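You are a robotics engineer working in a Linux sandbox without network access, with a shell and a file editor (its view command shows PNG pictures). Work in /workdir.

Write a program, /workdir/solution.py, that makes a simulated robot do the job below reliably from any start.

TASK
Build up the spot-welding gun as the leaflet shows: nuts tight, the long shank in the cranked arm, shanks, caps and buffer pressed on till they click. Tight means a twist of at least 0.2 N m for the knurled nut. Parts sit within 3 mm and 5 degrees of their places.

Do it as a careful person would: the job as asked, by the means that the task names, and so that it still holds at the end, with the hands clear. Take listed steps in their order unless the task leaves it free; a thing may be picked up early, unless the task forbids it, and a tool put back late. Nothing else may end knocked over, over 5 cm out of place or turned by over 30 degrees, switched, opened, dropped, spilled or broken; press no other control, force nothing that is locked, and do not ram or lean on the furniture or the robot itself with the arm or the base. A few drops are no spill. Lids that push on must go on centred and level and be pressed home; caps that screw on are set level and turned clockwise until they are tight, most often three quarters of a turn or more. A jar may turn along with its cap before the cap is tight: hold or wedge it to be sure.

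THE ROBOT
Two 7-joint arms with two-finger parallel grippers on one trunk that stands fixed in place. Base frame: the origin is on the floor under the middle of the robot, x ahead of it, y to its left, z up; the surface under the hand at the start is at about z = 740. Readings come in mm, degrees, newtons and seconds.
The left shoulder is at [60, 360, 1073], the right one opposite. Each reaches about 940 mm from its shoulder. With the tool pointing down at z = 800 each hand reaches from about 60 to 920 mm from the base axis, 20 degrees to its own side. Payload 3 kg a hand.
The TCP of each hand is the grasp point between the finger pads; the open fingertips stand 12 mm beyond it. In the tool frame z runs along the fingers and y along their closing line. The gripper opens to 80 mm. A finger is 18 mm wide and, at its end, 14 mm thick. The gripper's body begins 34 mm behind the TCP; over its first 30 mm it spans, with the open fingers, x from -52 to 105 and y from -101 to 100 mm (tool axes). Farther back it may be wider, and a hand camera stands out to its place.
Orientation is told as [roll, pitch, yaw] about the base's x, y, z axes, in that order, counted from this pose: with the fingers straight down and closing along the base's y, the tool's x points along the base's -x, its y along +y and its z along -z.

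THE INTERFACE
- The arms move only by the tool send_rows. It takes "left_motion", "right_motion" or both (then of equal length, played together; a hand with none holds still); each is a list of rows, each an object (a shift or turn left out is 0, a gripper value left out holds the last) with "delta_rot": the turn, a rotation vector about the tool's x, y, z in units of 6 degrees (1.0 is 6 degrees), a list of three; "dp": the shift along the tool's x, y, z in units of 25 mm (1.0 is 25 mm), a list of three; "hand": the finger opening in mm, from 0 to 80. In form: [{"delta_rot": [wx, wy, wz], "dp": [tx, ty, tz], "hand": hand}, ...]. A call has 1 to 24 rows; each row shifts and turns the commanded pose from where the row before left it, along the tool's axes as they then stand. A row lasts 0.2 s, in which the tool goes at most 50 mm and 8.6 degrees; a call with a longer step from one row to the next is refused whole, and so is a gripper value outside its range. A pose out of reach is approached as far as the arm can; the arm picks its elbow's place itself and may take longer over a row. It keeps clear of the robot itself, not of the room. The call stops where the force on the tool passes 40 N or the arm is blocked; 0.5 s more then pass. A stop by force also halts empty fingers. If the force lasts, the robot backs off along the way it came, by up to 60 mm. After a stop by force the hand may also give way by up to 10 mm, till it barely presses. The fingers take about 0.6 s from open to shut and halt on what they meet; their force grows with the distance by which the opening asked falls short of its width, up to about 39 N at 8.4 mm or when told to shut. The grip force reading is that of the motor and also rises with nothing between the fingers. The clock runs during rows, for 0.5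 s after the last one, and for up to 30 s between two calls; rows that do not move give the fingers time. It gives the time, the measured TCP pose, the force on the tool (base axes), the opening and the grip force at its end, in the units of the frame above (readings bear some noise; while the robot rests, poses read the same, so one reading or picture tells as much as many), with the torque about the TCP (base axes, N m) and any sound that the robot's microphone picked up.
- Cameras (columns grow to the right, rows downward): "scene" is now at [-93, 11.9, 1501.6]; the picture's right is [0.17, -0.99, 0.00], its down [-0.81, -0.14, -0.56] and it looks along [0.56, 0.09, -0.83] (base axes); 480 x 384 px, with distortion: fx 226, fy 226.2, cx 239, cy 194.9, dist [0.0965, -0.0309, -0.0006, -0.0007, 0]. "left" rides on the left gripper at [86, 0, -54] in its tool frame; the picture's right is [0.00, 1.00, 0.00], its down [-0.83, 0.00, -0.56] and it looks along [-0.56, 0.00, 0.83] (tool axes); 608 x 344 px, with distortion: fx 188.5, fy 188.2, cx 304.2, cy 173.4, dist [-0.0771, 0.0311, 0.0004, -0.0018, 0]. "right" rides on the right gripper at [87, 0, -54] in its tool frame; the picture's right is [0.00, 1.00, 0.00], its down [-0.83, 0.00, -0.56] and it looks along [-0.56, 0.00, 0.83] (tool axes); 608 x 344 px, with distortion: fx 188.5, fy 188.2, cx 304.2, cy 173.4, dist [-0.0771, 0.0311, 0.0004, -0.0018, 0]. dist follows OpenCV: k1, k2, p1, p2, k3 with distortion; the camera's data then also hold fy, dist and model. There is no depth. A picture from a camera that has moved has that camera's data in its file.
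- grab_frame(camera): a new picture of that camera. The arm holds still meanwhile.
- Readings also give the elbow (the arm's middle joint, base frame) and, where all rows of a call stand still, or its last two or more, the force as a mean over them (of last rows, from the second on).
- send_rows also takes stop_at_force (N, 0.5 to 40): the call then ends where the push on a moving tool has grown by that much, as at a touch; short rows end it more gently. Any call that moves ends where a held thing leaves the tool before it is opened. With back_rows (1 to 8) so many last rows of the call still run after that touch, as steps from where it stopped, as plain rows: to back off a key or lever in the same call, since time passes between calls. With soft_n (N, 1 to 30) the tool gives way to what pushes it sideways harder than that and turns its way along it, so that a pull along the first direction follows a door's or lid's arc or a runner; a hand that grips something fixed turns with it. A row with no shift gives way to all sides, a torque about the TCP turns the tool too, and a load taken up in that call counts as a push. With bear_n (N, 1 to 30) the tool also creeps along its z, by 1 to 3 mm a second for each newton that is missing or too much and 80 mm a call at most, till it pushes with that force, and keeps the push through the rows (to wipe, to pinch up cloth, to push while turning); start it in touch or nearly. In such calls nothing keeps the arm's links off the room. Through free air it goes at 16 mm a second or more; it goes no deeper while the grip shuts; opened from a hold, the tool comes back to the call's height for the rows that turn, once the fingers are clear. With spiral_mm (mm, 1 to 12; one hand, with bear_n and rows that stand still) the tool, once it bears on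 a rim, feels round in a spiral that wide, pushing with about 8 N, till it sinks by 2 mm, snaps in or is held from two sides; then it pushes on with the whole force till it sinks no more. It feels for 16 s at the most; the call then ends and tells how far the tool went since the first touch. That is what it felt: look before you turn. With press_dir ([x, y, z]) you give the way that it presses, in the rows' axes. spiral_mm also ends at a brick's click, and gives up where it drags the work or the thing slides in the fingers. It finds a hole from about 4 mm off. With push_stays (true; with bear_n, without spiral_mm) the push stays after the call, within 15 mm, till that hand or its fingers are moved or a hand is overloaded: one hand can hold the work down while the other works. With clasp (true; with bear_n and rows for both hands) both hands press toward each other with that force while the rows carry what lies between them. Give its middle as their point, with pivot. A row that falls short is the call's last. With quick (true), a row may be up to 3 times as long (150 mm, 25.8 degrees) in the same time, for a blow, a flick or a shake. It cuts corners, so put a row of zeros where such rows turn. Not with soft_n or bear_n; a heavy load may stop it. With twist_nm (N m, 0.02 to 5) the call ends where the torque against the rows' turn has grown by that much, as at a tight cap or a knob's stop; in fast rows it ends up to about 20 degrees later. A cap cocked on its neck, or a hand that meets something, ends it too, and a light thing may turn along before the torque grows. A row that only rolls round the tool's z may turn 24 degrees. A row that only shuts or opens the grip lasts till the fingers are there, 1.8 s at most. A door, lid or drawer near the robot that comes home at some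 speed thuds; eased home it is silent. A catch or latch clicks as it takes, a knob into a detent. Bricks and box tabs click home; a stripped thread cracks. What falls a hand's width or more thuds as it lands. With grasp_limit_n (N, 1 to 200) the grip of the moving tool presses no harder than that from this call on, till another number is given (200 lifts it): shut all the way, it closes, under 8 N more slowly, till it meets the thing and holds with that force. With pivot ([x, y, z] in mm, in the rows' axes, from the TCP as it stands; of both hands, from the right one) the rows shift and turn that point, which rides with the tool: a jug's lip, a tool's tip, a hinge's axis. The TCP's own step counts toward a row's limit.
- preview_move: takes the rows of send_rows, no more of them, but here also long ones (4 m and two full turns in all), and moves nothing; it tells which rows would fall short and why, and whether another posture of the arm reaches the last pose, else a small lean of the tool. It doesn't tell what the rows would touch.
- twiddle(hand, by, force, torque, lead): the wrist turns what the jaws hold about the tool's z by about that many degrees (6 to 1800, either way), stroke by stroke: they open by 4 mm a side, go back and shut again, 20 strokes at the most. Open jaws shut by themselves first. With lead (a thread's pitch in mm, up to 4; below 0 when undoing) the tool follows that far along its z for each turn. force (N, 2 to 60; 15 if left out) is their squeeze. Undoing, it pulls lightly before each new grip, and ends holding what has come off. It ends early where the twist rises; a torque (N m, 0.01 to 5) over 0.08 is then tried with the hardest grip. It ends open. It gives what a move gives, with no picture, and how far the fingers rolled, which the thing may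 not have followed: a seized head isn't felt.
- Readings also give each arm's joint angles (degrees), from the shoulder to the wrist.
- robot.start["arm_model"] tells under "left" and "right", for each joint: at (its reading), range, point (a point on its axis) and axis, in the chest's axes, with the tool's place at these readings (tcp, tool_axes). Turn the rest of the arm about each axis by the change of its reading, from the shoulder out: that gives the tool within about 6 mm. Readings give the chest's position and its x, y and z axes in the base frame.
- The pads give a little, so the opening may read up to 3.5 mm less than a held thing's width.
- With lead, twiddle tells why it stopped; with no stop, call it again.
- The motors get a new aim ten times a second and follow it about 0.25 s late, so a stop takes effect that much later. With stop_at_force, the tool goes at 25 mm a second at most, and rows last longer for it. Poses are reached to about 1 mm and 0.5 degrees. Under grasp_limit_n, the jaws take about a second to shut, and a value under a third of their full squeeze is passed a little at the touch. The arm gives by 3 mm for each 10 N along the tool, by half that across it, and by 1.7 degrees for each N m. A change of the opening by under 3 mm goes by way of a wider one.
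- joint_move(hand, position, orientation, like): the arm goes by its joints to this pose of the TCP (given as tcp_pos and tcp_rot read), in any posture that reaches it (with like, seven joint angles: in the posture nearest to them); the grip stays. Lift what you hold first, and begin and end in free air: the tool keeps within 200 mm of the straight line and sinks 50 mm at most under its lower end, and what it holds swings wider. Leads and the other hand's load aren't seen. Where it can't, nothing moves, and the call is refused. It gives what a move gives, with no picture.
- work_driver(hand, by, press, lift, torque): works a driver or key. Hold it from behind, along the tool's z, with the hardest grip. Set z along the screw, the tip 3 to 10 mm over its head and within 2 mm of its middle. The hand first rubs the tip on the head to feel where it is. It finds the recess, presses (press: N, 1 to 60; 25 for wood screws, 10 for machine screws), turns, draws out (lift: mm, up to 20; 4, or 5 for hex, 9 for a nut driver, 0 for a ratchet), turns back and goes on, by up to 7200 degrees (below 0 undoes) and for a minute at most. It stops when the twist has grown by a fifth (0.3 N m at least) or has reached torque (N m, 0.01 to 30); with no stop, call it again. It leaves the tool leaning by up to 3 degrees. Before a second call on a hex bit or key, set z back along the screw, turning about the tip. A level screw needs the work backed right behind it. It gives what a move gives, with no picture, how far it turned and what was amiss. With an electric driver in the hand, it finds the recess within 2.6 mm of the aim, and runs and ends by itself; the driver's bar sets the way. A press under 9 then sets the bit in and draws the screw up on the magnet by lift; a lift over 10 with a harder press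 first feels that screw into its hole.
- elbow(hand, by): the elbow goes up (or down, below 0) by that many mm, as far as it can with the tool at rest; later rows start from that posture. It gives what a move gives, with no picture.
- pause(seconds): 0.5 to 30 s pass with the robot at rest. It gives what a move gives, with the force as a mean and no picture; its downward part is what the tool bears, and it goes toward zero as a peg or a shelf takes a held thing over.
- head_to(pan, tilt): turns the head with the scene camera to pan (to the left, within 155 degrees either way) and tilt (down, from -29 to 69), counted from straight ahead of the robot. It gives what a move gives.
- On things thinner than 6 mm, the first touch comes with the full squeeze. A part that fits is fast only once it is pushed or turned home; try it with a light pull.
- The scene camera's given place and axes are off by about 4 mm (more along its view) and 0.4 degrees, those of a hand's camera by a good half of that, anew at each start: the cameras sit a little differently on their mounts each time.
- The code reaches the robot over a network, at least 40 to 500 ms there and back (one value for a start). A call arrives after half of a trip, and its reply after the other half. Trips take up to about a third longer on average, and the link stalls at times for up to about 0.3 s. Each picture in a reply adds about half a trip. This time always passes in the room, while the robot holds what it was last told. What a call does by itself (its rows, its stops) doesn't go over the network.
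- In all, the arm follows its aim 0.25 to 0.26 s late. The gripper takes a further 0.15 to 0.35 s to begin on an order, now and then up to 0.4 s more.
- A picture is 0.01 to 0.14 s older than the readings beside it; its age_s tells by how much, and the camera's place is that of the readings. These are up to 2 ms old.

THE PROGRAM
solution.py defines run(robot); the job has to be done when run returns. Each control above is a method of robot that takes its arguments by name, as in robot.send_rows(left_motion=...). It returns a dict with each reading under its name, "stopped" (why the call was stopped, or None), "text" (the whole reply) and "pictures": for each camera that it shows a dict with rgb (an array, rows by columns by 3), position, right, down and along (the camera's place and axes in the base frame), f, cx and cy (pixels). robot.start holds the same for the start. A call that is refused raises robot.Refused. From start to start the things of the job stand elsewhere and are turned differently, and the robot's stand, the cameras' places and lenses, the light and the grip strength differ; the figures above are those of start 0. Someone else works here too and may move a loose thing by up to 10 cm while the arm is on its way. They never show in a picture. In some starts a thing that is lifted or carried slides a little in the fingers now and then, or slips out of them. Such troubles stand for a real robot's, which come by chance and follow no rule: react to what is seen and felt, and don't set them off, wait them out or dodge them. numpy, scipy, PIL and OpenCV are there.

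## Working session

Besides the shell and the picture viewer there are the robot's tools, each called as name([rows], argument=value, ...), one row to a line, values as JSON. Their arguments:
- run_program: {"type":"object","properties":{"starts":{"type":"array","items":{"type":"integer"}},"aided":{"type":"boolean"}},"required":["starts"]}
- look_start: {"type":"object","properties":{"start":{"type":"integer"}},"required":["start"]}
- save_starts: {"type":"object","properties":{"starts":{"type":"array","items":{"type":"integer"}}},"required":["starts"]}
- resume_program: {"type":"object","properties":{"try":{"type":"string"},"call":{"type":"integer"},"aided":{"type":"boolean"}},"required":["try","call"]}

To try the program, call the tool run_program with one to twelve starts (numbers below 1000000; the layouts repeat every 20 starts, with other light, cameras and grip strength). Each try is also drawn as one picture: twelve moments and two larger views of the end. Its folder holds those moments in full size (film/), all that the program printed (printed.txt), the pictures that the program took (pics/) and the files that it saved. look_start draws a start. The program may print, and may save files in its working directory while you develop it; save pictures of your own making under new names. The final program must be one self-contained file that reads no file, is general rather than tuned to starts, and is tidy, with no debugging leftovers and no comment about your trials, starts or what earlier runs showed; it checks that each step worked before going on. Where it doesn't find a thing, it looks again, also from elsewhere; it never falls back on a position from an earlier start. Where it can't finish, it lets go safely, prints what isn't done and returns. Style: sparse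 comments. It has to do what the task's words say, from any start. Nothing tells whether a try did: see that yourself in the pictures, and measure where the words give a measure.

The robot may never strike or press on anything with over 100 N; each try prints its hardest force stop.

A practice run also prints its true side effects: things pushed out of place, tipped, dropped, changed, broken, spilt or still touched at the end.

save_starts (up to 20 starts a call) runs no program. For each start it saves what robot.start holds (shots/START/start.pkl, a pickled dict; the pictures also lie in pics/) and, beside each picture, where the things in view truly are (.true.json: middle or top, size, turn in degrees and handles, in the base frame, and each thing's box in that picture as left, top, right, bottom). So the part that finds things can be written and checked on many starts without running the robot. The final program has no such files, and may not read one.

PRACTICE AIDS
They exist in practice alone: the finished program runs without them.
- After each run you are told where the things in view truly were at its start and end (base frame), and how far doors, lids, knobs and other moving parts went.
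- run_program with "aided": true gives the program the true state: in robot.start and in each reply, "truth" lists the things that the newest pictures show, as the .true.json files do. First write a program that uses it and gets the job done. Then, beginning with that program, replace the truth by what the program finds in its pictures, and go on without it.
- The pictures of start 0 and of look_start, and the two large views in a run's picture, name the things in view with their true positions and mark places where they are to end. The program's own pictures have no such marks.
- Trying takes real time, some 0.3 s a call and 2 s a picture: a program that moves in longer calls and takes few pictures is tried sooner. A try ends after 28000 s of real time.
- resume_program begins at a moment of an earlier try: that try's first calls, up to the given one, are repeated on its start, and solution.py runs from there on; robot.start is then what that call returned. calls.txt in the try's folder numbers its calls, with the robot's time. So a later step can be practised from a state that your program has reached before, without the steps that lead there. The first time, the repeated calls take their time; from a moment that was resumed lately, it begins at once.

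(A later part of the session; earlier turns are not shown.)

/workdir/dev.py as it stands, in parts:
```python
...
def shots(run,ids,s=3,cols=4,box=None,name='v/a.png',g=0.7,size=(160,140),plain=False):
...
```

run_program(starts=[23,24,30,33], aided=true)

```text
start 23: the program ran to its end; ended at 1525 s after 1007 calls; force stops 0; side effects: none; picture: runs/016_start23/film.png
truly, at the start (base frame, mm): straight copper arm middle [293.0, 279.0, 750.0], turned -89.0 degrees; black clamp plate middle [382.0, 362.0, 745.0], turned -99.0 degrees; thrust washer middle [577.0, -110.0, 757.0], turned -90.0 degrees; cranked moving arm middle [352.0, 530.0, 760.0], turned -119.0 degrees; large pivot bush middle [646.0, -196.0, 752.0], turned -144.0 degrees; spacer sleeve middle [495.0, -62.0, 755.0], turned -81.0 degrees; green side plate middle [529.0, 373.0, 745.0], turned -62.0 degrees; link pin middle [495.0, -268.0, 767.0], turned -175.0 degrees; braided copper shunt middle [619.0, 524.0, 747.0], turned -124.0 degrees; knurled nut middle [349.0, -139.0, 747.0], turned -13.0 degrees; knurled nut middle [315.0, 78.0, 747.0], turned 55.0 degrees; knurled nut middle [344.0, -6.0, 747.0], turned 167.0 degrees; knurled nut middle [328.0, -236.0, 747.0], turned 45.0 degrees; knurled nut middle [665.0, -255.0, 747.0], turned -162.0 degrees; rubber buffer middle [681.0, -172.0, 749.0], turned -99.0 degrees; short electrode shank middle [448.0, -104.0, 756.0], turned 90.0 degrees
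truly, at the end (base frame, mm): straight copper arm middle [445.0, 220.0, 785.0], turned -90.0 degrees; black clamp plate middle [382.0, 362.0, 745.0], turned -99.0 degrees; thrust washer middle [546.0, 140.0, 773.0], turned 7.0 degrees; cranked moving arm middle [575.0, 223.0, 795.0], turned -91.0 degrees; large pivot bush middle [546.0, 140.0, 788.0], turned 148.0 degrees; spacer sleeve middle [495.0, -62.0, 755.0], turned -81.0 degrees; green side plate middle [529.0, 373.0, 745.0], turned -62.0 degrees; link pin middle [608.0, 132.0, 792.0], turned -144.0 degrees; braided copper shunt middle [619.0, 524.0, 747.0], turned -124.0 degrees; knurled nut middle [349.0, -139.0, 747.0], turned -13.0 degrees; knurled nut middle [315.0, 78.0, 747.0], turned 55.0 degrees; knurled nut middle [344.0, -6.0, 747.0], turned 167.0 degrees; knurled nut middle [328.0, -236.0, 747.0], turned 45.0 degrees; knurled nut middle [665.0, -255.0, 747.0], turned -162.0 degrees; rubber buffer middle [681.0, -172.0, 749.0], turned -99.0 degrees; short electrode shank middle [463.0, 315.0, 784.0], turned 92.0 degrees

start 24: the program ran to its end; ended at 1405 s after 773 calls; force stops 0; side effects: none; picture: runs/016_start24/film.png
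truly, at the start (base frame, mm): straight copper arm middle [299.0, 212.0, 750.0], turned -92.0 degrees; black clamp plate middle [420.0, 267.0, 745.0], turned 142.0 degrees; thrust washer middle [491.0, -181.0, 757.0], turned -82.0 degrees; cranked moving arm middle [313.0, 497.0, 760.0], turned -96.0 degrees; large pivot bush middle [654.0, -156.0, 752.0], turned 127.0 degrees; spacer sleeve middle [676.0, -77.0, 755.0], turned 48.0 degrees; green side plate middle [298.0, 19.0, 745.0], turned 9.0 degrees; small link bush middle [299.0, -293.0, 747.0], turned -46.0 degrees; braided copper shunt middle [472.0, 542.0, 747.0], turned 1.0 degrees; knurled nut middle [361.0, -118.0, 747.0], turned 87.0 degrees; knurled nut middle [286.0, -346.0, 747.0], turned 13.0 degrees; knurled nut middle [291.0, -199.0, 747.0], turned 124.0 degrees; knurled nut middle [311.0, -36.0, 747.0], turned 179.0 degrees; knurled nut middle [489.0, -118.0, 747.0], turned 12.0 degrees; rubber buffer middle [753.0, -166.0, 749.0], turned 8.0 degrees; short electrode shank middle [362.0, -193.0, 756.0], turned 98.0 degrees
truly, at the end (base frame, mm): straight copper arm middle [395.0, 170.0, 785.0], turned -89.0 degrees; black clamp plate middle [699.0, 575.0, 745.0], turned -150.0 degrees; thrust washer middle [496.0, 90.0, 772.0], turned -27.0 degrees; cranked moving arm middle [525.0, 173.0, 795.0], turned -91.0 degrees; large pivot bush middle [496.0, 90.0, 788.0], turned 156.0 degrees; spacer sleeve middle [676.0, -77.0, 755.0], turned 48.0 degrees; green side plate middle [298.0, 19.0, 745.0], turned 9.0 degrees; link pin middle [558.0, 82.0, 793.0], turned 59.0 degrees; braided copper shunt middle [472.0, 542.0, 747.0], turned 1.0 degrees; knurled nut middle [361.0, -118.0, 747.0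], turned 87.0 degrees; knurled nut middle [286.0, -346.0, 747.0], turned 13.0 degrees; knurled nut middle [291.0, -199.0, 747.0], turned 124.0 degrees; knurled nut middle [311.0, -36.0, 747.0], turned 179.0 degrees; knurled nut middle [489.0, -118.0, 747.0], turned 12.0 degrees; rubber buffer middle [753.0, -166.0, 749.0], turned 8.0 degrees; short electrode shank middle [413.0, 265.0, 784.0], turned 91.0 degrees

start 30: the program ran to its end; ended at 1350 s after 808 calls; force stops 0; side effects: none; picture: runs/016_start30/film.png
truly, at the start (base frame, mm): straight copper arm middle [428.0, 391.0, 750.0], turned -79.0 degrees; black clamp plate middle [428.0, 187.0, 745.0], turned 100.0 degrees; thrust washer middle [677.0, -10.0, 757.0], turned -90.0 degrees; cranked moving arm middle [515.0, 678.0, 760.0], turned -109.0 degrees; large pivot bush middle [740.0, -124.0, 752.0], turned 125.0 degrees; spacer sleeve middle [506.0, 72.0, 755.0], turned -171.0 degrees; green side plate middle [493.0, 163.0, 745.0], turned 107.0 degrees; small link bush middle [738.0, 41.0, 747.0], turned -176.0 degrees; link pin middle [449.0, -87.0, 759.0], turned -11.0 degrees; braided copper shunt middle [688.0, 442.0, 747.0], turned -172.0 degrees; knurled nut middle [561.0, 419.0, 747.0], turned -19.0 degrees; knurled nut middle [466.0, -219.0, 747.0], turned 104.0 degrees; knurled nut middle [549.0, 51.0, 747.0], turned -118.0 degrees; knurled nut middle [458.0, 76.0, 747.0], turned -117.0 degrees; knurled nut middle [410.0, 12.0, 747.0], turned -79.0 degrees; rubber buffer middle [398.0, -109.0, 749.0], turned -118.0 degrees
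truly, at the end (base frame, mm): straight copper arm middle [546.0, 320.0, 785.0], turned -90.0 degrees; black clamp plate middle [428.0, 187.0, 745.0], turned 100.0 degrees; cranked moving arm middle [674.0, 323.0, 795.0], turned -90.0 degrees; large pivot bush middle [646.0, 240.0, 788.0], turned -160.0 degrees; spacer sleeve middle [506.0, 72.0, 755.0], turned -171.0 degrees; green side plate middle [493.0, 163.0, 745.0], turned 107.0 degrees; link pin middle [708.0, 232.0, 792.0], turned 13.0 degrees; braided copper shunt middle [688.0, 442.0, 747.0], turned -172.0 degrees; knurled nut middle [447.0, -148.0, 747.0], turned -137.0 degrees; knurled nut middle [466.0, -219.0, 747.0], turned 104.0 degrees; knurled nut middle [549.0, 51.0, 747.0], turned -118.0 degrees; knurled nut middle [458.0, 76.0, 747.0], turned -117.0 degrees; knurled nut middle [410.0, 12.0, 747.0], turned -79.0 degrees; rubber buffer middle [398.0, -109.0, 749.0], turned -118.0 degrees; short electrode shank middle [561.0, 415.0, 784.0], turned 91.0 degrees; domed electrode cap middle [583.0, 415.0, 783.0], turned 91.0 degrees

start 33: the program ran to its end; ended at 970 s after 527 calls; force stops 0; side effects: none; picture: runs/016_start33/film.png
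truly, at the start (base frame, mm): straight copper arm middle [426.0, 187.0, 750.0], turned -89.0 degrees; black clamp plate middle [526.0, 272.0, 745.0], turned -118.0 degrees; thrust washer middle [677.0, -160.0, 757.0], turned -90.0 degrees; cranked moving arm middle [538.0, 429.0, 760.0], turned -91.0 degrees; large pivot bush middle [758.0, -300.0, 752.0], turned -93.0 degrees; spacer sleeve middle [459.0, -394.0, 755.0], turned 89.0 degrees; green side plate middle [481.0, 79.0, 745.0], turned -90.0 degrees; small link bush middle [461.0, -116.0, 747.0], turned -83.0 degrees; link pin middle [724.0, -385.0, 759.0], turned -146.0 degrees; braided copper shunt middle [690.0, 338.0, 747.0], turned -156.0 degrees; knurled nut middle [476.0, -71.0, 747.0], turned -125.0 degrees; knurled nut middle [403.0, 4.0, 747.0], turned -154.0 degrees; knurled nut middle [466.0, -232.0, 747.0], turned 171.0 degrees; knurled nut middle [557.0, -391.0, 747.0], turned 67.0 degrees; knurled nut middle [458.0, -181.0, 747.0], turned 174.0 degrees; rubber buffer middle [775.0, -106.0, 749.0], turned 179.0 degrees
truly, at the end (base frame, mm): straight copper arm middle [546.0, 170.0, 785.0], turned -90.0 degrees; black clamp plate middle [451.0, -300.0, 745.0], turned 180.0 degrees; thrust washer middle [646.0, 90.0, 773.0], turned -58.0 degrees; cranked moving arm middle [669.0, 174.0, 795.0], turned -87.0 degrees; large pivot bush middle [646.0, 90.0, 788.0], turned -62.0 degrees; spacer sleeve middle [459.0, -394.0, 755.0], turned 89.0 degrees; green side plate middle [481.0, 79.0, 745.0], turned -90.0 degrees; small link bush middle [708.0, 85.0, 795.0], turned -34.0 degrees; link pin middle [708.0, 85.0, 796.0], turned -124.0 degrees; braided copper shunt middle [627.0, 388.0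, 747.0], turned -154.0 degrees; knurled nut middle [476.0, -71.0, 747.0], turned -125.0 degrees; knurled nut middle [403.0, 4.0, 747.0], turned -154.0 degrees; knurled nut middle [466.0, -232.0, 747.0], turned 171.0 degrees; knurled nut middle [557.0, -391.0, 747.0], turned 67.0 degrees; knurled nut middle [458.0, -181.0, 747.0], turned 174.0 degrees; rubber buffer middle [775.0, -106.0, 749.0], turned 179.0 degrees
ne 2209, in build
    elif fit_part(station, action[1].arm, step):
         ~~~~~~~~^^^^^^^^^^^^^^^^^^^^^^^^^^^^^^
  File "solution.py", line 2154, in fit_part
    return make_fast(station, arm, grip.part, step)
  File "solution.py", line 2374, in _mf
    arm=pinch(station,part,step,(3,5,7,9,12,16,25,39) if step.name=='cap' else (2,4,6,10,20),step.name); part.pose=station.bench.seat(step); part.step=step
  File "solution.py", line 2356, in pinch
    k=[i for i,t in enumerate(tools) if t[1] is tool][0]
      ~~~~~~~~~~~~~~~~~~~~~~~~~~~~~~~~~~~~~~~~~~~~~~~^^^
IndexError: list index out of range
```

```bash
cd /workdir; python lg.py 016_start24 | grep -v '^ !left \[\]\|opened \[\]' | sed 's/ clock.*//' | cut -c1-420; grep '!pull\|!side' runs/016_start24/log.txt
```

```text
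== 016_start24
SURVEY gun [496.8 89.7 739.6] missing [] cpu 50
 !elbow after survey left ('[21.8 -5.0 24.1 151.8 2.8 47.8 -1.9]', '[92.7 310.7 1393.3]', 92.3) -> [21.8 -5.1 24.0 151.9 2.9 47.8 -2.1] [88.7 310.5 1394.2] 124.1 [317.1 98.1 893.5]
 !elbow after survey right ('[-13.4 -46.5 -22.3 161.9 -17.7 63.4 -31.0]', '[-120.5 -349.5 1343.8]', 124.1) -> [-18.7 -45.1 -17.1 162.0 -13.5 62.4 -34.5] [-105.7 -329.0 1352.3] 125.4 [308.7 -540.1 1038.6]
STEP 0 straight arm t125.4 pic20
 !set_down
 !search clamp plate [700.6 574.4 745.4]
 !review 3 last p25 forgot [] found ['clamp plate [699.9 574.4 745.5] t0 <T[-0.9 0.6 -0.5] t0 y0>'] missing []
STEP 4 washer t232.8 pic30
 !travel failed left [496.2 90.0 862.8] [496.6 89.8 863.3] stopped in row 10 (left hand): the held thing left the tool; the commanded pose is now the measured one
 !bring failed gap 0.0
 !search washer [496.6 89.8 775.0]
 !review 3 last p35 forgot [] found ['washer [516.4 -33.7 762.3] t0 <T[-1.4 0.7 -0.3] t180>'] missing []
STEP 6 cranked arm t338.8 pic39
 !com [0.1 -0.2 -4.1] [7.5 -28.8 -2.5] [-55.4 26.0 34.5] gap 7.6
 !elbow  left ('[-21.6 40.5 50.7 112.3 -32.5 71.9 18.9]', '[313.0 389.4 1280.0]', 417.3) -> [9.1 28.3 16.8 113.8 -10.6 65.0 3.7] [272.5 302.1 1313.5] 420.4 [529.0 146.3 845.0]
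 !elbow  right ('[-26.4 -43.0 -9.0 161.7 -7.0 61.4 -39.8]', '[-87.8 -300.1 1361.1]', 420.4) -> [-26.4 -42.9 -9.0 161.6 -7.0 61.4 -39.7] [-84.5 -302.7 1362.2] 421.6 [312.5 -539.5 1038.6]
STEP 7 large bush t421.6 pic44
 !push calls 31 at [-0.3 0.7 3.2] drop 3 misses [0.1 0.6] [] pitch 0
STEP 9 pin t551.9 pic53
 !elbow  left ('[-16.3 -44.9 -19.5 161.4 -15.1 62.8 -33.3]', '[-110.0 339.2 1351.0]', 640.1) -> [-25.3 -43.5 -10.6 161.7 -8.2 61.8 -39.1] [-91.6 304.6 1359.4] 642.1 [310.7 539.5 1039.6]
 !elbow  right ('[41.0 37.8 0.7 97.8 -0.5 47.3 -1.9]', '[256.3 -187.0 1270.6]', 642.1) -> [41.0 37.8 0.7 97.7 -0.5 47.3 -1.9] [250.5 -191.5 1269.4] 643.3 [556.6 81.0 844.7]
STEP 16 short shank t643.3 pic59
 !after push []
 !pinch short shank width 46.0 down True [] F [0.7 -0.4 -0.4]
 !ladder short shank 2:45.9/4 snap | 4:45.9/3 | 6:45.9/4 | 10:45.9/10 | 20:45.8/20 F [-0.8 0.4 -0.1]
 !ladder again 3:46.1/5 | 6:46.1/4 F [-0.8 0.1 -0.4]
 !truth pinched [('small', [558.0, 82.0, 792.0], 1), ('link', [558.0, 82.0, 792.0], 0), ('short', [410.0, 265.0, 785.0], 90)]
STEP 17 long shank t744.9 pic64
 !after push []
 !pinch long shank width 60.0 down True [] F [-0.5 -0.3 0.0]
 !ladder long shank 2:59.6/3 snap | 4:59.6/2 | 6:59.5/6 | 10:59.3/10 | 20:59.0/20 F [0.6 -0.1 -1.0]
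 !ladder again 3:59.2/4 | 6:59.2/5 F [0.6 0.3 0.2]
 !truth pinched [('small', [558.0, 82.0, 792.0], 0), ('link', [558.0, 82.0, 792.0], 0), ('short', [410.0, 265.0, 785.0], 90)]
STEP 18 cap t835.9 pic69
 !after push ['pop', 'snap']
 !pinch cap width 60.9 down True [] F [-0.7 -0.7 0.1]
 !ladder cap 3:60.2/4 snap | 5:60.2/4 | 7:60.2/6 | 9:60.2/7 | 12:60.2/13 | 16:60.2/17 | 25:60.0/20 | 39:60.0/33 F [0.2 0.5 0.0]
 !ladder again 3:60.4/4 | 6:60.4/4 F [-0.1 0.5 -1.1]
 !truth pinched [('small', [558.0, 82.0, 792.0], 0), ('link', [558.0, 82.0, 792.0], 0), ('short', [411.0, 265.0, 785.0], 90)]
STEP 19 cap t941.4 pic74
 !after push []
 !pinch cap width 74.9 down True [] F [-0.4 -0.8 0.5]
 !ladder cap 3:73.3/4 snap | 5:73.3/4 | 7:73.1/7 | 9:73.1/6 | 12:73.1/13 | 16:73.1/17 | 25:73.0/20 | 39:72.8/34 F [0.6 -0.3 0.1]
 !ladder again 3:73.1/4 | 6:73.1/3 F [-0.8 -0.3 -0.1]
 !truth pinched [('small', [557.0, 82.0, 793.0], 0), ('link', [558.0, 82.0, 793.0], 0), ('short', [411.0, 265.0, 785.0], 90)]
 !side x 0.2/0.0 1.3/-0.7 2.2/-0.5 3.1/-0.5 3.6/-0.8 3.8/1.8 3.8/2.2 5.1/2.1pop
 !truth after side [('small', [557.0, 82.0, 793.0], 0), ('link', [558.0, 82.0, 793.0], 0), ('short', [412.0, 265.0, 784.0], 94)]
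 !pinch after side x width 60.9 down True [] F [0.2 0.9 0.6]
 !ladder after side x 3:60.6/3 | 6:60.6/4 | 9:60.4/9 | 12:60.3/13 | 20:60.0/20 | 39:59.7/33 F [0.4 0.8 -0.4]
 !ladder again 3:60.7/3 F [-0.3 0.9 0.4]
 !side z 1.2/-0.3 2.1/0.1 2.1/-0.4 3.2/-0.5 4.3/-0.1 4.3/0.0 5.0/1.7 5.0/2.4 5.1/5.6 5.1/6.0 5.3/8.4 5.4/11.7 5.5/14.3
 !truth after side [('small', [557.0, 82.0, 793.0], 0), ('link', [558.0, 82.0, 793.0], 0), ('short', [414.0, 265.0, 784.0], 96)]
 !pinch after side z width 60.9 down True [] F [-0.2 -0.2 0.0]
 !ladder after side z 3:60.7/14 | 6:60.5/3 | 9:60.3/9 | 12:60.3/13 | 20:60.1/20 | 39:59.6/33 F [-1.0 0.5 -1.6]
 !ladder again 3:61.4/2 F [0.1 -1.1 0.4]
 !gripped 30 15.0 [] [0.6 -1.3 -0.1]
 !pull 0.9/[1.3 -0.5 -0.8] 2.5/[-0.5 -0.7 -0.1] BACK 1.2/[-0.4 -1.0 -0.4] 0.1/[1.1 -0.4 -1.3] -0.9/[0.6 0.2 -0.6] -1.5/[-0.3 -0.7 0.6] -2.0/[0.7 -1.1 0.7] -2.2/[0.0 -1.3 2.3] -2.8/[-0.9 0.2 4.0] -3.4/[-2.2 -2.6 2.7]snap -3.4/[-2.4
 !pinch after pull width 60.9 down True [] F [0.7 -0.4 0.1]
 !ladder after pull 3:60.2/4 | 6:60.2/4 | 9:60.3/10 | 12:60.3/10 | 20:60.0/19 pop | 39:59.8/34 F [-0.6 -0.4 -0.9]
 !ladder again 3:60.7/4 F [-0.5 -0.6 2.5]
 !gripped 30 15.1 [] [1.0 -0.3 -0.5]
 !pull 0.2/[1.8 -2.7 -4.3]snap 0.3/[-0.2 -4.4 -6.1] 0.4/[1.5 -5.8 -7.7] 0.5/[0.5 -4.8 -7.0] 1.1/[1.4 -5.4 -9.3] 2.3/[2.1 -5.8 -9.0] 5.6/[0.1 -3.2 -2.7]pop BACK 5.5/[-0.6 -4.4 -0.9] 4.5/[-1.4 -3.5 0.1] 4.2/[-0.8 -3.7 0.2] 2.9/[-1.5
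 !pinch after long pull width 60.9 down True [] F [-0.3 0.0 -0.5]
 !ladder after long pull 3:60.3/3 | 6:60.3/4 | 9:60.2/10 | 12:60.2/10 | 20:60.0/19 pop | 39:59.7/34 F [0.5 1.0 -1.1]
 !ladder again 3:61.6/3 F [0.1 0.5 -0.2]
 !elbow parked left ('[-39.5 -42.8 3.4 161.8 2.7 61.0 -48.3]', '[-55.8 257.0 1359.6]', 1391.1) -> [-39.5 -42.7 3.5 161.7 2.6 61.1 -48.3] [-54.3 259.4 1362.3] 1392.2 [311.5 540.9 1039.5]
 !elbow parked right ('[-9.4 -47.2 -25.6 161.2 -20.5 64.4 -28.7]', '[-125.6 -363.8 1342.9]', 1392.2) -> [-26.3 -43.5 -9.3 161.8 -7.2 61.5 -40.0] [-89.6 -302.2 1357.5] 1393.7 [311.3 -540.1 1040.5]
 !unwind left [-39.5 -42.7 3.5 161.7 2.6 61.1 -48.3]
 !elbow unwound left ('[-32.9 -41.1 0.1 148.8 -0.1 72.5 -42.9]', '[-61.5 280.0 1366.5]', 1396.7) -> [-32.9 -41.1 0.1 148.8 0.0 72.4 -42.9] [-61.5 280.0 1366.5] 1397.9 [340.7 538.9 1119.7]
 !unwind right [-26.3 -43.5 -9.3 161.8 -7.2 61.5 -40.0]
 !elbow unwound right ('[38.0 -71.3 -47.8 144.3 -44.7 96.4 2.3]', '[-122.5 -582.3 1226.9]', 1402.4) -> [-20.3 -41.8 -10.4 148.7 -7.1 72.9 -36.0] [-84.1 -319.7 1362.9] 1404.8 [340.1 -540.3 1120.0]
END calls 773 pics 85 sim 1404.8 real 2507 cpu 82 MB 269
 !side x 0.2/0.0 1.3/-0.7 2.2/-0.5 3.1/-0.5 3.6/-0.8 3.8/1.8 3.8/2.2 5.1/2.1pop
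 !side z 1.2/-0.3 2.1/0.1 2.1/-0.4 3.2/-0.5 4.3/-0.1 4.3/0.0 5.0/1.7 5.0/2.4 5.1/5.6 5.1/6.0 5.3/8.4 5.4/11.7 5.5/14.3
 !pull 0.9/[1.3 -0.5 -0.8] 2.5/[-0.5 -0.7 -0.1] BACK 1.2/[-0.4 -1.0 -0.4] 0.1/[1.1 -0.4 -1.3] -0.9/[0.6 0.2 -0.6] -1.5/[-0.3 -0.7 0.6] -2.0/[0.7 -1.1 0.7] -2.2/[0.0 -1.3 2.3] -2.8/[-0.9 0.2 4.0] -3.4/[-2.2 -2.6 2.7]snap -3.4/[-2.4 -1.9 2.5] -3.6/[-1.3 0.5 5.4] -3.7/[-1.5 -0.4 8.0]
 !pull 0.2/[1.8 -2.7 -4.3]snap 0.3/[-0.2 -4.4 -6.1] 0.4/[1.5 -5.8 -7.7] 0.5/[0.5 -4.8 -7.0] 1.1/[1.4 -5.4 -9.3] 2.3/[2.1 -5.8 -9.0] 5.6/[0.1 -3.2 -2.7]pop BACK 5.5/[-0.6 -4.4 -0.9] 4.5/[-1.4 -3.5 0.1] 4.2/[-0.8 -3.7 0.2] 2.9/[-1.5 -3.6 0.1] 1.8/[0.4 -3.3 -0.1] 0.9/[-0.2 -0.9 -0.5] 1.0/[-0.2 -1.6 -0.4] -0.2/[-0.8 -0.3 -0.6] -0.4/[-1.5 -2.6 0.9] -0.9/[-1.6 -2.8 3.1] -1.2/[-0.8 -2.7 3.2] -1.9/[-1.9 -2.5 2.3]snap -2.0/[-1.1 -0.3 5.9] -2.1/[-2.1 -3.1 7.6]
```

```bash
cd /workdir; for s in 23 30 33; do python lg.py 016_start$s | grep -v '^ !left \[\]\|opened \[\]\|elbow\|!pull' | sed 's/ clock.*//; s/ F \[.*//' | cut -c1-200; grep '!pull' runs/016_start$s/log.txt; done
```

```text
== 016_start23
SURVEY gun [545.3 139.6 739.7] missing [] cpu 50
STEP 4 washer t167.1 pic25
 !push failed calls 18 at [0.1 0.3 31.1] drop 14 misses  [] pitch 0
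STEP 6 cranked arm t247.4 pic31
 !com [0.3 -0.2 -4.0] [8.8 -33.8 6.2] [-54.1 25.6 35.2] gap 7.5
 !hold p34 True [-0.2 0.4 2.5] [-0.4 -2.3 2.1]  <T[2.8 0.2 0.8] t1 y-3>
 !push failed calls 54 at [-1.8 -0.8 51.9] drop 0 misses [0.6 0.8] [-0.8 -1.3] [-0.0 0.5] [0.1 -1.7] [1.5 -0.1] [-0.8 0.2] [-1.7 2.3] [0.0 1.5] [-2.4 -0.0] [0.8 -1.2] [2.5 1.4] [-1.2 0.6] [] pitch 2
 !hold p35 False [0.0 0.0 0.0] [0.0 0.0 0.0]  <T[7.3 0.2 -0.9] t2 y-12>
 !bring failed gap 7.4
 !set_down
 !search cranked arm [425.8 625.0 761.1]
 !unwind left [38.6 28.5 -72.3 142.2 46.8 38.5 39.5]
 !review 3 last p38 forgot [] found ['cranked arm [424.3 629.9 760.0] t0 <T[0.7 0.1 0.0] t0 y0>'] missing []
 !com [-0.1 -0.0 -4.2] [16.2 17.5 0.0] [-56.3 27.7 34.9] gap 7.4
 !hold p41 True [1.1 -0.7 0.9] [-0.1 1.5 1.7]  <T[0.5 -0.5 -1.1] t1 y-0>
 !hold p42 True [1.3 -0.8 1.1] [0.3 -0.2 3.6]  <T[1.1 -0.6 -1.1] t0 y-1>
 !seen [43, 44, 45] h0.5 q0.28  <T[4.8 -0.5 0.3] t1 y-5>
STEP 7 large bush t473.0 pic45
 choose 35.8 relay R-36/0 y89 large bush [645.4 -196.2 752.2] t180 <T[0.6 0.2 -0.2] t180> 12s
 !search large bush [645.4 -196.2 752.2]
 !review 3 last p49 forgot [] found ['large bush [726.1 -235.4 751.7] t180 <T[-0.1 0.4 0.3] t180>'] missing []
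 !take failed
 choose 35.5 relay R-36/0 y59 large bush [726.1 -235.4 751.7] t180 <T[-0.1 0.4 0.3] t180> 11s
 !set_down
 !unwind right [76.7 34.2 -4.2 104.1 -48.2 67.0 -45.0]
 !search large bush [350.0 174.7 755.6]
 !review 3 last p54 forgot [] found ['large bush [348.2 179.5 751.6] t73 <T[0.8 0.5 -0.6] t73>'] missing []
 choose 10.5 relay L17/5 y-37 large bush [348.2 179.5 751.6] t73 <T[0.8 0.5 -0.6] t73> 9s
 !set_down
 !search large bush [326.5 -74.7 754.5]
 !review 3 last p59 forgot [] found ['large bush [329.4 -71.3 751.8] t0 <T[0.6 0.3 0.2] t0>'] missing []
 !push failed calls 83 at [-0.2 -0.3 19.2] drop 3 misses [-0.1 0.0] [0.4 -0.3] [0.2 0.2] [-0.7 0.0] [-0.6 -0.3] [-0.6 -0.1] [-0.7 -0.0] [-0.4 0.1] [0.5 0.4] [-0.6 0.1] [0.6 -0.3] [0.1 -0.3] [] pitch 1
STEP 9 pin t830.7 pic70
 !hold p74 True [-0.8 0.0 1.7] [-0.0 -2.8 0.0]  <T[0.6 -0.3 -0.1] t0>
STEP 16 short shank t891.7 pic75
 !after push []
 !pinch short shank width 46.0 down True []
 !ladder short shank 2:47.4/2 | 4:46.0/5 snap | 6:46.0/7 | 10:46.1/11 | 20:45.5/22
 !ladder again 3:46.0/3 | 6:46.1/7
 !truth pinched [('small', [608.0, 132.0, 792.0], 1), ('link', [608.0, 132.0, 792.0], 1), ('short', [460.0, 315.0, 785.0], 90), ('long', [454.0, -151.0, 756.0], 90)]
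STEP 17 long shank t977.8 pic80
 !after push []
 !pinch long shank width 60.0 down True []
 !ladder long shank 2:64.6/2 | 4:64.0/4 | 6:63.7/6 | 10:62.7/9 | 20:60.7/18
 !ladder again 3:59.3/1 snap | 6:59.2/6
 !truth pinched [('small', [608.0, 131.0, 793.0], 4), ('link', [608.0, 131.0, 794.0], 6), ('short', [460.0, 315.0, 785.0], 90), ('long', [566.0, 315.0, 785.0], 90)]
STEP 18 cap t1054.5 pic85
 !after push []
 !pinch cap width 60.9 down True []
 !ladder cap 3:61.6/3 | 5:61.4/5 | 7:61.4/6 | 9:61.3/9 | 12:60.2/10 snap pop | 16:60.2/13 | 25:59.9/22 | 39:59.9/22
 !opened ['snap']
 !ladder again 3:60.5/2 | 6:60.4/6
 !truth pinched [('small', [608.0, 131.0, 793.0], 4), ('link', [608.0, 131.0, 794.0], 6), ('short', [461.0, 315.0, 785.0], 90), ('domed', [483.0, 315.0, 785.0], 90)]
STEP 19 cap t1139.7 pic90
 !after push []
 !pinch cap width 74.9 down True []
 !ladder cap 3:59.6/3 | 5:59.9/5 | 7:59.5/7 | 9:59.3/8 | 12:59.3/12 | 16:59.5/13 | 25:59.2/22 | 39:59.2/22
 !ladder again 3:60.0/4 | 6:60.0/4
 !truth pinched [('small', [608.0, 132.0, 792.0], 1), ('link', [608.0, 132.0, 792.0], 1), ('short', [461.0, 315.0, 785.0], 90), ('domed', [483.0, 315.0, 785.0], 90)]
 !side x 0.4/0.1 1.3/-0.7 1.3/0.2 2.1/-0.2 2.1/0.2 2.9/3.0 2.9/6.9 2.9/6.1 4.6/6.9pop
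 !truth after side [('small', [608.0, 132.0, 792.0], 1), ('link', [608.0, 132.0, 792.0], 1), ('short', [462.0, 315.0, 784.0], 94), ('domed', [483.0, 315.0, 783.0], 94)]
 !pinch after side x width 60.9 down True []
 !ladder after side x 3:60.8/2 | 6:60.6/6 | 9:60.5/9 | 12:60.4/11 | 20:60.1/21 | 39:59.7/21
 !ladder again 3:62.2/2
 !side z 0.5/-0.1 1.5/0.6 1.5/0.8 3.1/0.3 4.0/1.2 4.0/0.5 4.5/2.5 4.6/6.6 4.6/6.6 4.7/9.1 5.1/12.3 5.1/13.9 5.2/15.4
 !truth after side [('small', [608.0, 132.0, 792.0], 1), ('link', [608.0, 132.0, 792.0], 1), ('short', [463.0, 315.0, 784.0], 94), ('domed', [484.0, 315.0, 783.0], 94)]
 !pinch after side z width 60.9 down True []
 !ladder after side z 3:60.7/4 | 6:60.7/4 | 9:60.5/8 | 12:60.6/11 | 20:60.2/21 | 39:60.2/21
 !ladder again 3:63.4/2
 !gripped 30 15.4 [] [-0.4 -0.5 0.7]
 !pinch after pull width 60.9 down True []
 !ladder after pull 3:63.1/2 | 6:62.3/5 | 9:61.2/8 | 12:60.2/10 | 20:60.3/21 | 39:60.3/21
 !ladder again 3:60.8/3
 !gripped 30 15.3 [] [0.2 0.8 -0.5]
 !pinch after long pull width 60.9 down True []
 !ladder after long pull 3:60.3/2 | 6:60.4/6 | 9:60.4/9 | 12:60.4/12 | 20:59.8/21 pop | 39:59.8/21
 !ladder again 3:62.8/2
 !unwind left [-51.0 -44.1 14.8 161.6 11.6 61.8 -55.9]
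 !unwind right [-35.0 -43.2 -0.8 161.9 -0.4 61.1 -45.6]
END calls 1007 pics 101 sim 1524.9 real 2821 cpu 141 MB 265
 !pull 0.8/[1.1 0.4 -0.0] 1.8/[-0.5 -0.8 -0.8] BACK 1.6/[1.7 -0.1 1.4] 0.7/[-0.5 0.1 1.1] -0.2/[-1.4 0.4 1.2] -1.2/[1.1 0.5 1.0] -1.6/[-1.0 0.1 2.2] -1.8/[-0.4 0.2 3.6] -2.7/[-0.5 0.2 5.1] -3.0/[-3.5 0.3 5.3] -3.8/[-2.2 0.5 7.6]
 !pull 0.2/[-1.9 0.1 -0.4] 1.0/[-3.8 -3.0 -2.7]snap 1.1/[-2.7 -2.9 -4.7] 1.2/[-3.2 -3.8 -4.6] 1.7/[-1.3 -5.2 -6.4] 2.2/[-2.7 -4.7 -6.0] 5.5/[-0.4 -0.5 0.2]pop BACK 4.4/[0.5 -0.1 0.1] 3.3/[-1.5 -0.8 -0.4] 2.6/[-1.7 -1.8 1.4] 1.8/[-0.3 -0.8 0.6] 1.5/[-2.0 -1.7 0.9] 0.8/[-0.6 -0.4 1.2] 0.6/[-1.9 -1.5 1.8] -0.3/[-1.2 0.0 0.0] -1.2/[-1.0 -1.8 2.2] -1.2/[-1.9 -1.9 2.1] -1.9/[-3.0 -2.2 2.3]snap -2.0/[-1.9 -0.6 5.5] -2.1/[-3.0 -0.3 7.2]
== 016_start30
SURVEY gun [646.4 239.3 740.1] missing [] cpu 50
STEP 0 straight arm t128.7 pic20
 !set_down
 !search nut [448.8 -148.9 748.8]
 !review 3 last p25 forgot [] found ['nut [447.6 -148.5 747.3] t0 <T[-0.6 0.5 -0.3] t0>'] missing []
STEP 6 cranked arm t298.8 pic34
 !com [0.1 0.3 -4.2] [-10.0 -26.3 -2.5] [-59.2 25.5 34.2] gap 7.4
STEP 7 large bush t374.2 pic39
 choose 5.7 relay R0/0 y15 large bush [740.1 -125.0 752.5] t0 <T[-0.1 1.0 -0.5] t0> 8s
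 !set_down
 !search large bush [474.9 0.1 752.9]
 !review 3 last p44 forgot [] found ['large bush [475.2 -0.4 752.1] t0 <T[-0.2 0.4 -0.1] t0>'] missing []
 !push calls 32 at [-0.0 -0.2 3.1] drop 3 misses [0.3 -0.3] [] pitch 0
STEP 9 pin t546.6 pic53
STEP 16 short shank t613.1 pic58
 !after push []
 !pinch short shank width 46.0 down True []
 !ladder short shank 2:47.0/1 | 4:46.1/3 snap | 6:46.2/5 | 10:46.2/11 | 20:45.8/16
 !ladder again 3:46.1/3 | 6:46.3/6
 !truth pinched [('small', [708.0, 232.0, 792.0], 0), ('link', [708.0, 232.0, 792.0], 0)]
STEP 17 long shank t708.1 pic63
 !after push []
 !pinch long shank width 60.0 down True []
 !ladder long shank 2:62.3/2 | 4:62.2/2 | 6:61.3/4 | 10:59.2/10 | 20:59.0/16 snap
 !ladder again 3:58.9/3 | 6:58.9/6
 !truth pinched [('small', [708.0, 230.0, 794.0], 7), ('link', [708.0, 231.0, 794.0], 7)]
STEP 18 cap t795.3 pic68
 !after push []
 !pinch cap width 60.9 down True []
 !ladder cap 3:61.6/4 | 5:61.6/4 | 7:61.0/7 | 9:61.0/8 | 12:60.3/10 snap | 16:60.0/16 | 25:59.9/27 | 39:59.9/26
 !ladder again 3:60.3/5 | 6:60.3/5
 !truth pinched [('small', [708.0, 230.0, 794.0], 7), ('link', [708.0, 231.0, 794.0], 7)]
STEP 19 cap t890.3 pic73
 !after push []
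 !pinch cap width 74.9 down True []
 !ladder cap 3:59.7/3 | 5:59.7/3 | 7:59.6/7 | 9:59.6/8 | 12:59.6/11 | 16:59.5/16 | 25:59.1/26 | 39:59.1/26
 !ladder again 3:59.9/3 | 6:59.9/5
 !truth pinched [('small', [708.0, 232.0, 792.0], 0), ('link', [708.0, 232.0, 792.0], 0)]
 !side x -0.1/1.5 1.1/1.1 2.5/1.1 2.5/0.3 3.4/1.0 3.7/2.1 3.9/3.6 3.9/4.3 3.9/6.4 5.4/5.6pop
 !truth after side [('small', [708.0, 232.0, 792.0], 0), ('link', [708.0, 232.0, 792.0], 0)]
 !pinch after side x width 60.9 down True []
 !ladder after side x 3:61.1/3 | 6:60.8/6 | 9:60.3/8 | 12:60.3/11 | 20:60.0/16 | 39:59.8/26
 !ladder again 3:62.1/2
 !side z 1.2/0.4 1.2/0.4 2.2/-0.5 2.2/-0.7 3.1/0.5 3.8/0.3 4.3/1.1 4.4/3.5 4.5/5.2 4.5/5.5 4.6/8.0 4.6/7.2 4.7/9.6 4.7/12.1 4.7/12.1 4.8/14.4
 !truth after side [('small', [708.0, 232.0, 792.0], 0), ('link', [708.0, 232.0, 792.0], 0)]
 !pinch after side z width 60.9 down True []
 !ladder after side z 3:60.7/5 | 6:60.7/5 | 9:60.3/7 | 12:60.2/11 | 20:60.2/15 | 39:60.1/26
 !ladder again 3:61.4/2
 !gripped 30 15.5 [] [1.8 1.0 0.1]
 !pinch after pull width 60.9 down True []
 !ladder after pull 3:60.4/3 | 6:60.3/6 | 9:60.3/7 | 12:60.2/10 | 20:60.2/16 | 39:59.8/26 pop
 !ladder again 3:60.8/2
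 !left ['snap']
 !gripped 30 14.9 ['pop'] [0.6 -1.1 -0.4]
 !pinch after long pull width 60.9 down True []
 !ladder after long pull 3:60.2/5 | 6:60.2/5 | 9:60.2/8 | 12:60.1/11 | 20:60.1/16 | 39:59.9/26 pop
 !ladder again 3:60.5/3
 !unwind left [-26.0 -43.6 -9.5 161.8 -7.8 61.6 -39.1]
 !unwind right [-26.8 -43.9 -8.9 162.2 -7.0 61.6 -39.6]
END calls 808 pics 84 sim 1350.1 real 2346 cpu 99 MB 270
 !pull 1.0/[2.4 1.0 2.3] 2.0/[2.0 0.5 1.1] BACK 1.9/[1.6 1.3 0.9] 0.1/[1.8 0.3 0.8] -1.0/[1.3 1.3 2.4] -1.8/[-0.1 0.4 1.2] -2.8/[0.3 0.2 1.4] -3.6/[-0.2 1.3 1.8] -4.2/[0.8 1.3 3.7] -4.4/[-0.5 0.3 3.4] -4.8/[0.2 -2.6 1.2]snap -5.0/[0.2 -2.9 4.9] -5.2/[1.1 -1.0 8.3]
 !pull 0.9/[1.3 -0.5 -0.6] 2.9/[0.5 -0.8 0.1] 3.4/[2.5 -0.7 0.2] 4.0/[3.2 -0.9 -0.5] 5.5/[2.4 -1.7 0.9] BACK 4.9/[1.7 -1.6 1.5] 3.9/[1.8 -0.4 1.3] 2.2/[0.2 -0.6 0.1] 2.0/[2.6 -0.1 0.4] 1.1/[2.1 -1.0 1.5] 0.0/[1.7 -0.7 0.4] -0.1/[0.8 -0.9 -0.3] -0.7/[1.9 -0.7 1.0] -1.1/[3.5 0.1 1.4] -1.1/[2.0 -1.0 3.0] -1.7/[0.9 -0.6 4.1] -1.8/[1.1 -1.3 3.8] -2.5/[0.8 -0.6 6.5]snap
== 016_start33
SURVEY gun [645.6 90.0 739.8] missing [] cpu 51
STEP 0 straight arm t128.3 pic20
 !set_down
 !search clamp plate [450.9 -299.9 745.1]
 !review 3 last p25 forgot [] found ['clamp plate [450.3 -299.8 745.1] t0 <T[0.7 -0.2 -0.1] t0 y0>'] missing []
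STEP 6 cranked arm t293.6 pic34
 !com [-0.0 -0.3 -4.3] [12.5 -33.8 8.8] [-57.0 24.5 34.9] gap 7.4
STEP 9 pin t524.5 pic49
STEP 16 short shank t589.4 pic54
 !after push []
 !pinch short shank width 46.0 down True []
 !ladder short shank 2:46.4/2 snap | 4:46.4/2 | 6:46.4/6 | 10:46.1/10 | 20:45.8/20
 !ladder again 3:46.3/3 | 6:46.3/6
 !truth pinched [('small', [708.0, 82.0, 792.0], 0), ('link', [708.0, 82.0, 792.0], 0)]
STEP 17 long shank t688.1 pic59
 !after push []
 !pinch long shank width 60.0 down True []
 !ladder long shank 2:36.2/3 | 4:36.2/3 | 6:36.0/5 | 10:35.8/9 | 20:35.2/20
 !ladder again 3:36.2/3 | 6:36.0/5
 !truth pinched [('small', [708.0, 85.0, 795.0], 11), ('link', [708.0, 85.0, 796.0], 13)]
STEP 18 cap t781.1 pic64
 !after push []
 !pinch cap width 60.9 down True []
 !ladder cap 3:61.5/5 | 5:61.5/5 | 7:61.5/5 | 9:61.4/8 | 12:60.4/11 snap | 16:60.3/15 | 25:59.8/26 | 39:59.8/26
 !ladder again 3:60.1/3 | 6:60.1/5
 !truth pinched [('small', [708.0, 85.0, 795.0], 11), ('link', [708.0, 85.0, 796.0], 13)]
STEP 19 cap t877.1 pic69
 !hold p72 True [4.5 -0.1 9.9] [-0.0 56.8 -0.2] 
 !bring failed gap 14.9
 !set_down
 !search cap [424.7 -124.3 749.3]
 !review 3 last p75 forgot [] found ['cap [430.4 -132.5 747.9] t89'] missing []
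 !after push []
END calls 527 pics 78 sim 969.7 real 1620 cpu 84 MB 265
    return make_fast(station, arm, grip.part, step)
  File "solution.py", line 2374, in _mf
    arm=pinch(station,part,step,(3,5,7,9,12,16,25,39) if step.name=='cap' else (2,4,6,10,20),step.name); part.pose=station.bench.seat(step); part.step=step
  File "solution.py", line 2356, in pinch
    k=[i for i,t in enumerate(tools) if t[1] is tool][0]
      ~~~~~~~~~~~~~~~~~~~~~~~~~~~~~~~~~~~~~~~~~~~~~~~^^^
IndexError: list index out of range
```

```bash
cd /workdir; python lg.py 016_start30 17,19 i | grep -v 'ladder\|opened\|left\|!side\|!pull\|truth\|!pinch after' | cut -c1-130 | head -42; python lg.py 016_start33 17 i | cut -c1-130;  python lg.py 016_start23 17,19 | cut -c1-130 | grep 'register\|push\|hold' | head -9; python - <<'E'
from dev import *
shots('016_start33',[62,63,64],s=3,cols=3,box=(200,90,420,290),name='v/a.png')
shots('016_start30',[76,77,78],s=3,cols=3,box=(200,90,420,290),name='v/b.png')
import cv2
a,b=cv2.imread('v/a.png'),cv2.imread('v/b.png'); cv2.imwrite('v/a.png',cv2.resize(np.vstack([a,b]),None,fx=.75,fy=.75,interpolation=cv2.INTER_AREA))
E
```

```text
STEP 17 long shank t708.1 pic63
 choose 1.2 fit L0/0 y0 long shank [554.6 -51.7 756.7] t89 0s
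  approach p64 q0.78 off [0.9 -0.4 -0.0] -0.1 
  take gap 14.6/16.0 q0.77 
  register p66 host [-0.1 1.0 35.0] -1.3  <T[-1.3 1.4 -0.1] t1 y0>
  hold p66 True [0.0 0.0 0.0] [0.0 0.0 0.0] 
    . at [-0.2 0.3 23.7] F [0.0 0.0 0.0] 
    . at [-0.4 0.5 19.0] F [0.2 -0.4 -0.0] 
    . at [-0.3 -0.1 17.8] F [-0.6 -0.3 -0.4] 
    . at [-0.7 0.3 16.8] F [0.7 -0.7 -0.8] 
    . at [-0.6 0.1 14.8] F [0.3 -0.1 0.5] 
    . at [1.5 0.2 13.5] F [-0.3 -0.1 -0.3] 
    . at [0.4 0.4 12.4] F [-0.1 2.1 0.1] 
    . at [-0.2 0.2 11.1] F [2.0 1.6 0.7] 
    . at [-0.1 0.8 4.7] F [2.9 -0.5 -1.6] 
    . at [-0.0 0.5 3.6] F [1.1 1.1 0.1] 
    . at [0.3 0.5 2.2] F [1.3 1.5 0.7] 
    . at [0.2 0.8 1.2] F [0.6 0.0 -0.2] 
  push calls 12 at [0.2 0.8 1.2] drop 1 misses  [] pitch 0
 !after push []
  register p67 host [-1.1 0.5 35.0] -2.4  <T[-0.4 0.0 -0.1] t0 y-1>
 !pinch long shank width 60.0 down True [] F [-0.2 -0.5 0.3]
STEP 19 cap t890.3 pic73
 choose 1.7 fit L0/0 y0 cap [550.1 -148.9 756.4] t89 0s
  approach p74 q0.69 off [0.8 -0.1 0.0] 0.2 
  take gap 14.9/16.0 q0.74 
  register p76 host [-0.4 1.3 35.0] -2.1  <T[-1.7 1.5 -0.1] t0 y0>
  hold p76 True [0.0 0.0 0.0] [0.0 0.0 0.0] 
    . at [0.4 -0.2 16.2] F [0.0 0.0 0.0] 
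    . at [0.1 0.4 11.7] F [1.1 0.5 0.7] 
    . at [0.3 -0.0 9.4] F [1.2 0.6 0.9] 
    . at [0.0 0.3 8.4] F [1.7 0.3 1.1] 
    . at [-0.4 0.1 6.6] F [0.9 0.4 0.5] 
    . at [-0.4 0.0 4.9] F [1.7 2.5 1.7] 
    . at [0.0 0.4 3.6] F [1.1 1.2 2.2] 
    . at [0.1 0.7 2.5] F [0.5 0.2 0.7] 
    . at [1.0 1.3 1.4] F [0.9 1.6 0.4] 
  push calls 9 at [1.0 1.3 1.4] drop 1 misses  [] pitch 0
 !after push []
  register p77 host [-1.4 1.0 35.0] -2.4  <T[-0.9 -0.3 -0.1] t0 y-1>
 !pinch cap width 74.9 down True [] F [0.0 -0.1 -1.4]
  register p80 host [-7.1 -100.0 35.0] 0.6  <T[-0.7 -0.2 -0.1] t0 y0>
STEP 17 long shank t688.1 pic59
 choose 1.6 fit L0/0 y0 long shank [554.3 -201.0 756.2] t89 0s
  approach p60 q0.73 off [0.6 -0.4 -0.0] -0.1 
  take gap 14.9/16.0 q0.78 
  register p62 host [0.5 0.9 35.0] -0.6  <T[-1.2 1.0 0.2] t1 y1>
  hold p62 True [0.0 0.0 0.0] [0.0 0.0 0.0] 
    . at [0.1 -0.3 25.0] F [0.0 0.0 0.0] 
    . at [-0.4 0.1 18.6] F [-1.2 0.2 -1.0] 
    . at [0.7 0.3 17.0] F [-0.5 0.2 -0.1] 
    . at [-0.6 0.4 16.2] F [-0.3 -0.5 0.4] 
    . at [0.1 0.0 14.5] F [0.7 -0.7 -0.6] 
    . at [0.5 -0.5 13.2] F [0.2 0.8 0.2] 
    . at [0.3 -0.3 12.6] F [0.3 -1.9 -0.4] 
    . at [0.1 -0.2 10.6] F [0.9 2.2 0.2] 
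    . at [0.4 0.4 5.3] F [1.0 1.9 1.6] 
    . at [0.2 0.6 3.5] F [1.6 1.6 2.4] 
    . at [0.5 0.8 2.7] F [1.0 3.5 -0.1] 
    . at [0.4 0.6 1.5] F [-0.2 0.4 -0.3] 
  push calls 12 at [0.4 0.6 1.5] drop 1 misses  [] pitch 0
 !after push []
  register p63 host [0.9 1.0 35.0] -0.7  <T[2.6 1.4 0.2] t0 y-2>
 !pinch long shank width 60.0 down True [] F [0.4 0.3 -0.2]
 !ladder long shank 2:36.2/3 | 4:36.2/3 | 6:36.0/5 | 10:35.8/9 | 20:35.2/20 F [2.7 -1.4 -0.2]
 !opened []
 !ladder again 3:36.2/3 | 6:36.0/5 F [0.3 0.5 -0.9]
 !left []
 !truth pinched [('small', [708.0, 85.0, 795.0], 11), ('link', [708.0, 85.0, 796.0], 13)]
  register p83 host [-0.9 1.0 35.0] -1.1  <T[-0.8 0.2 0.3] t1 y0>
  hold p83 True [0.0 0.0 0.0] [0.0 0.0 0.0]  <T[-0.9 1.0 0.0] t90>
  push calls 11 at [0.4 0.2 1.2] drop 1 misses  [] pitch 0
 !after push []
  register p84 host [-1.0 0.7 35.0] -2.3  <T[0.8 0.7 0.3] t0 y0>
  register p93 host [-1.0 1.3 35.0] -2.3  <T[-0.8 0.7 0.3] t0 y0>
  hold p93 True [0.0 0.0 0.0] [0.0 0.0 0.0]  <T[-35.4 -0.4 -14.8] t90>
  push calls 10 at [0.2 0.7 1.5] drop 1 misses  [] pitch 0
 !after push []
```

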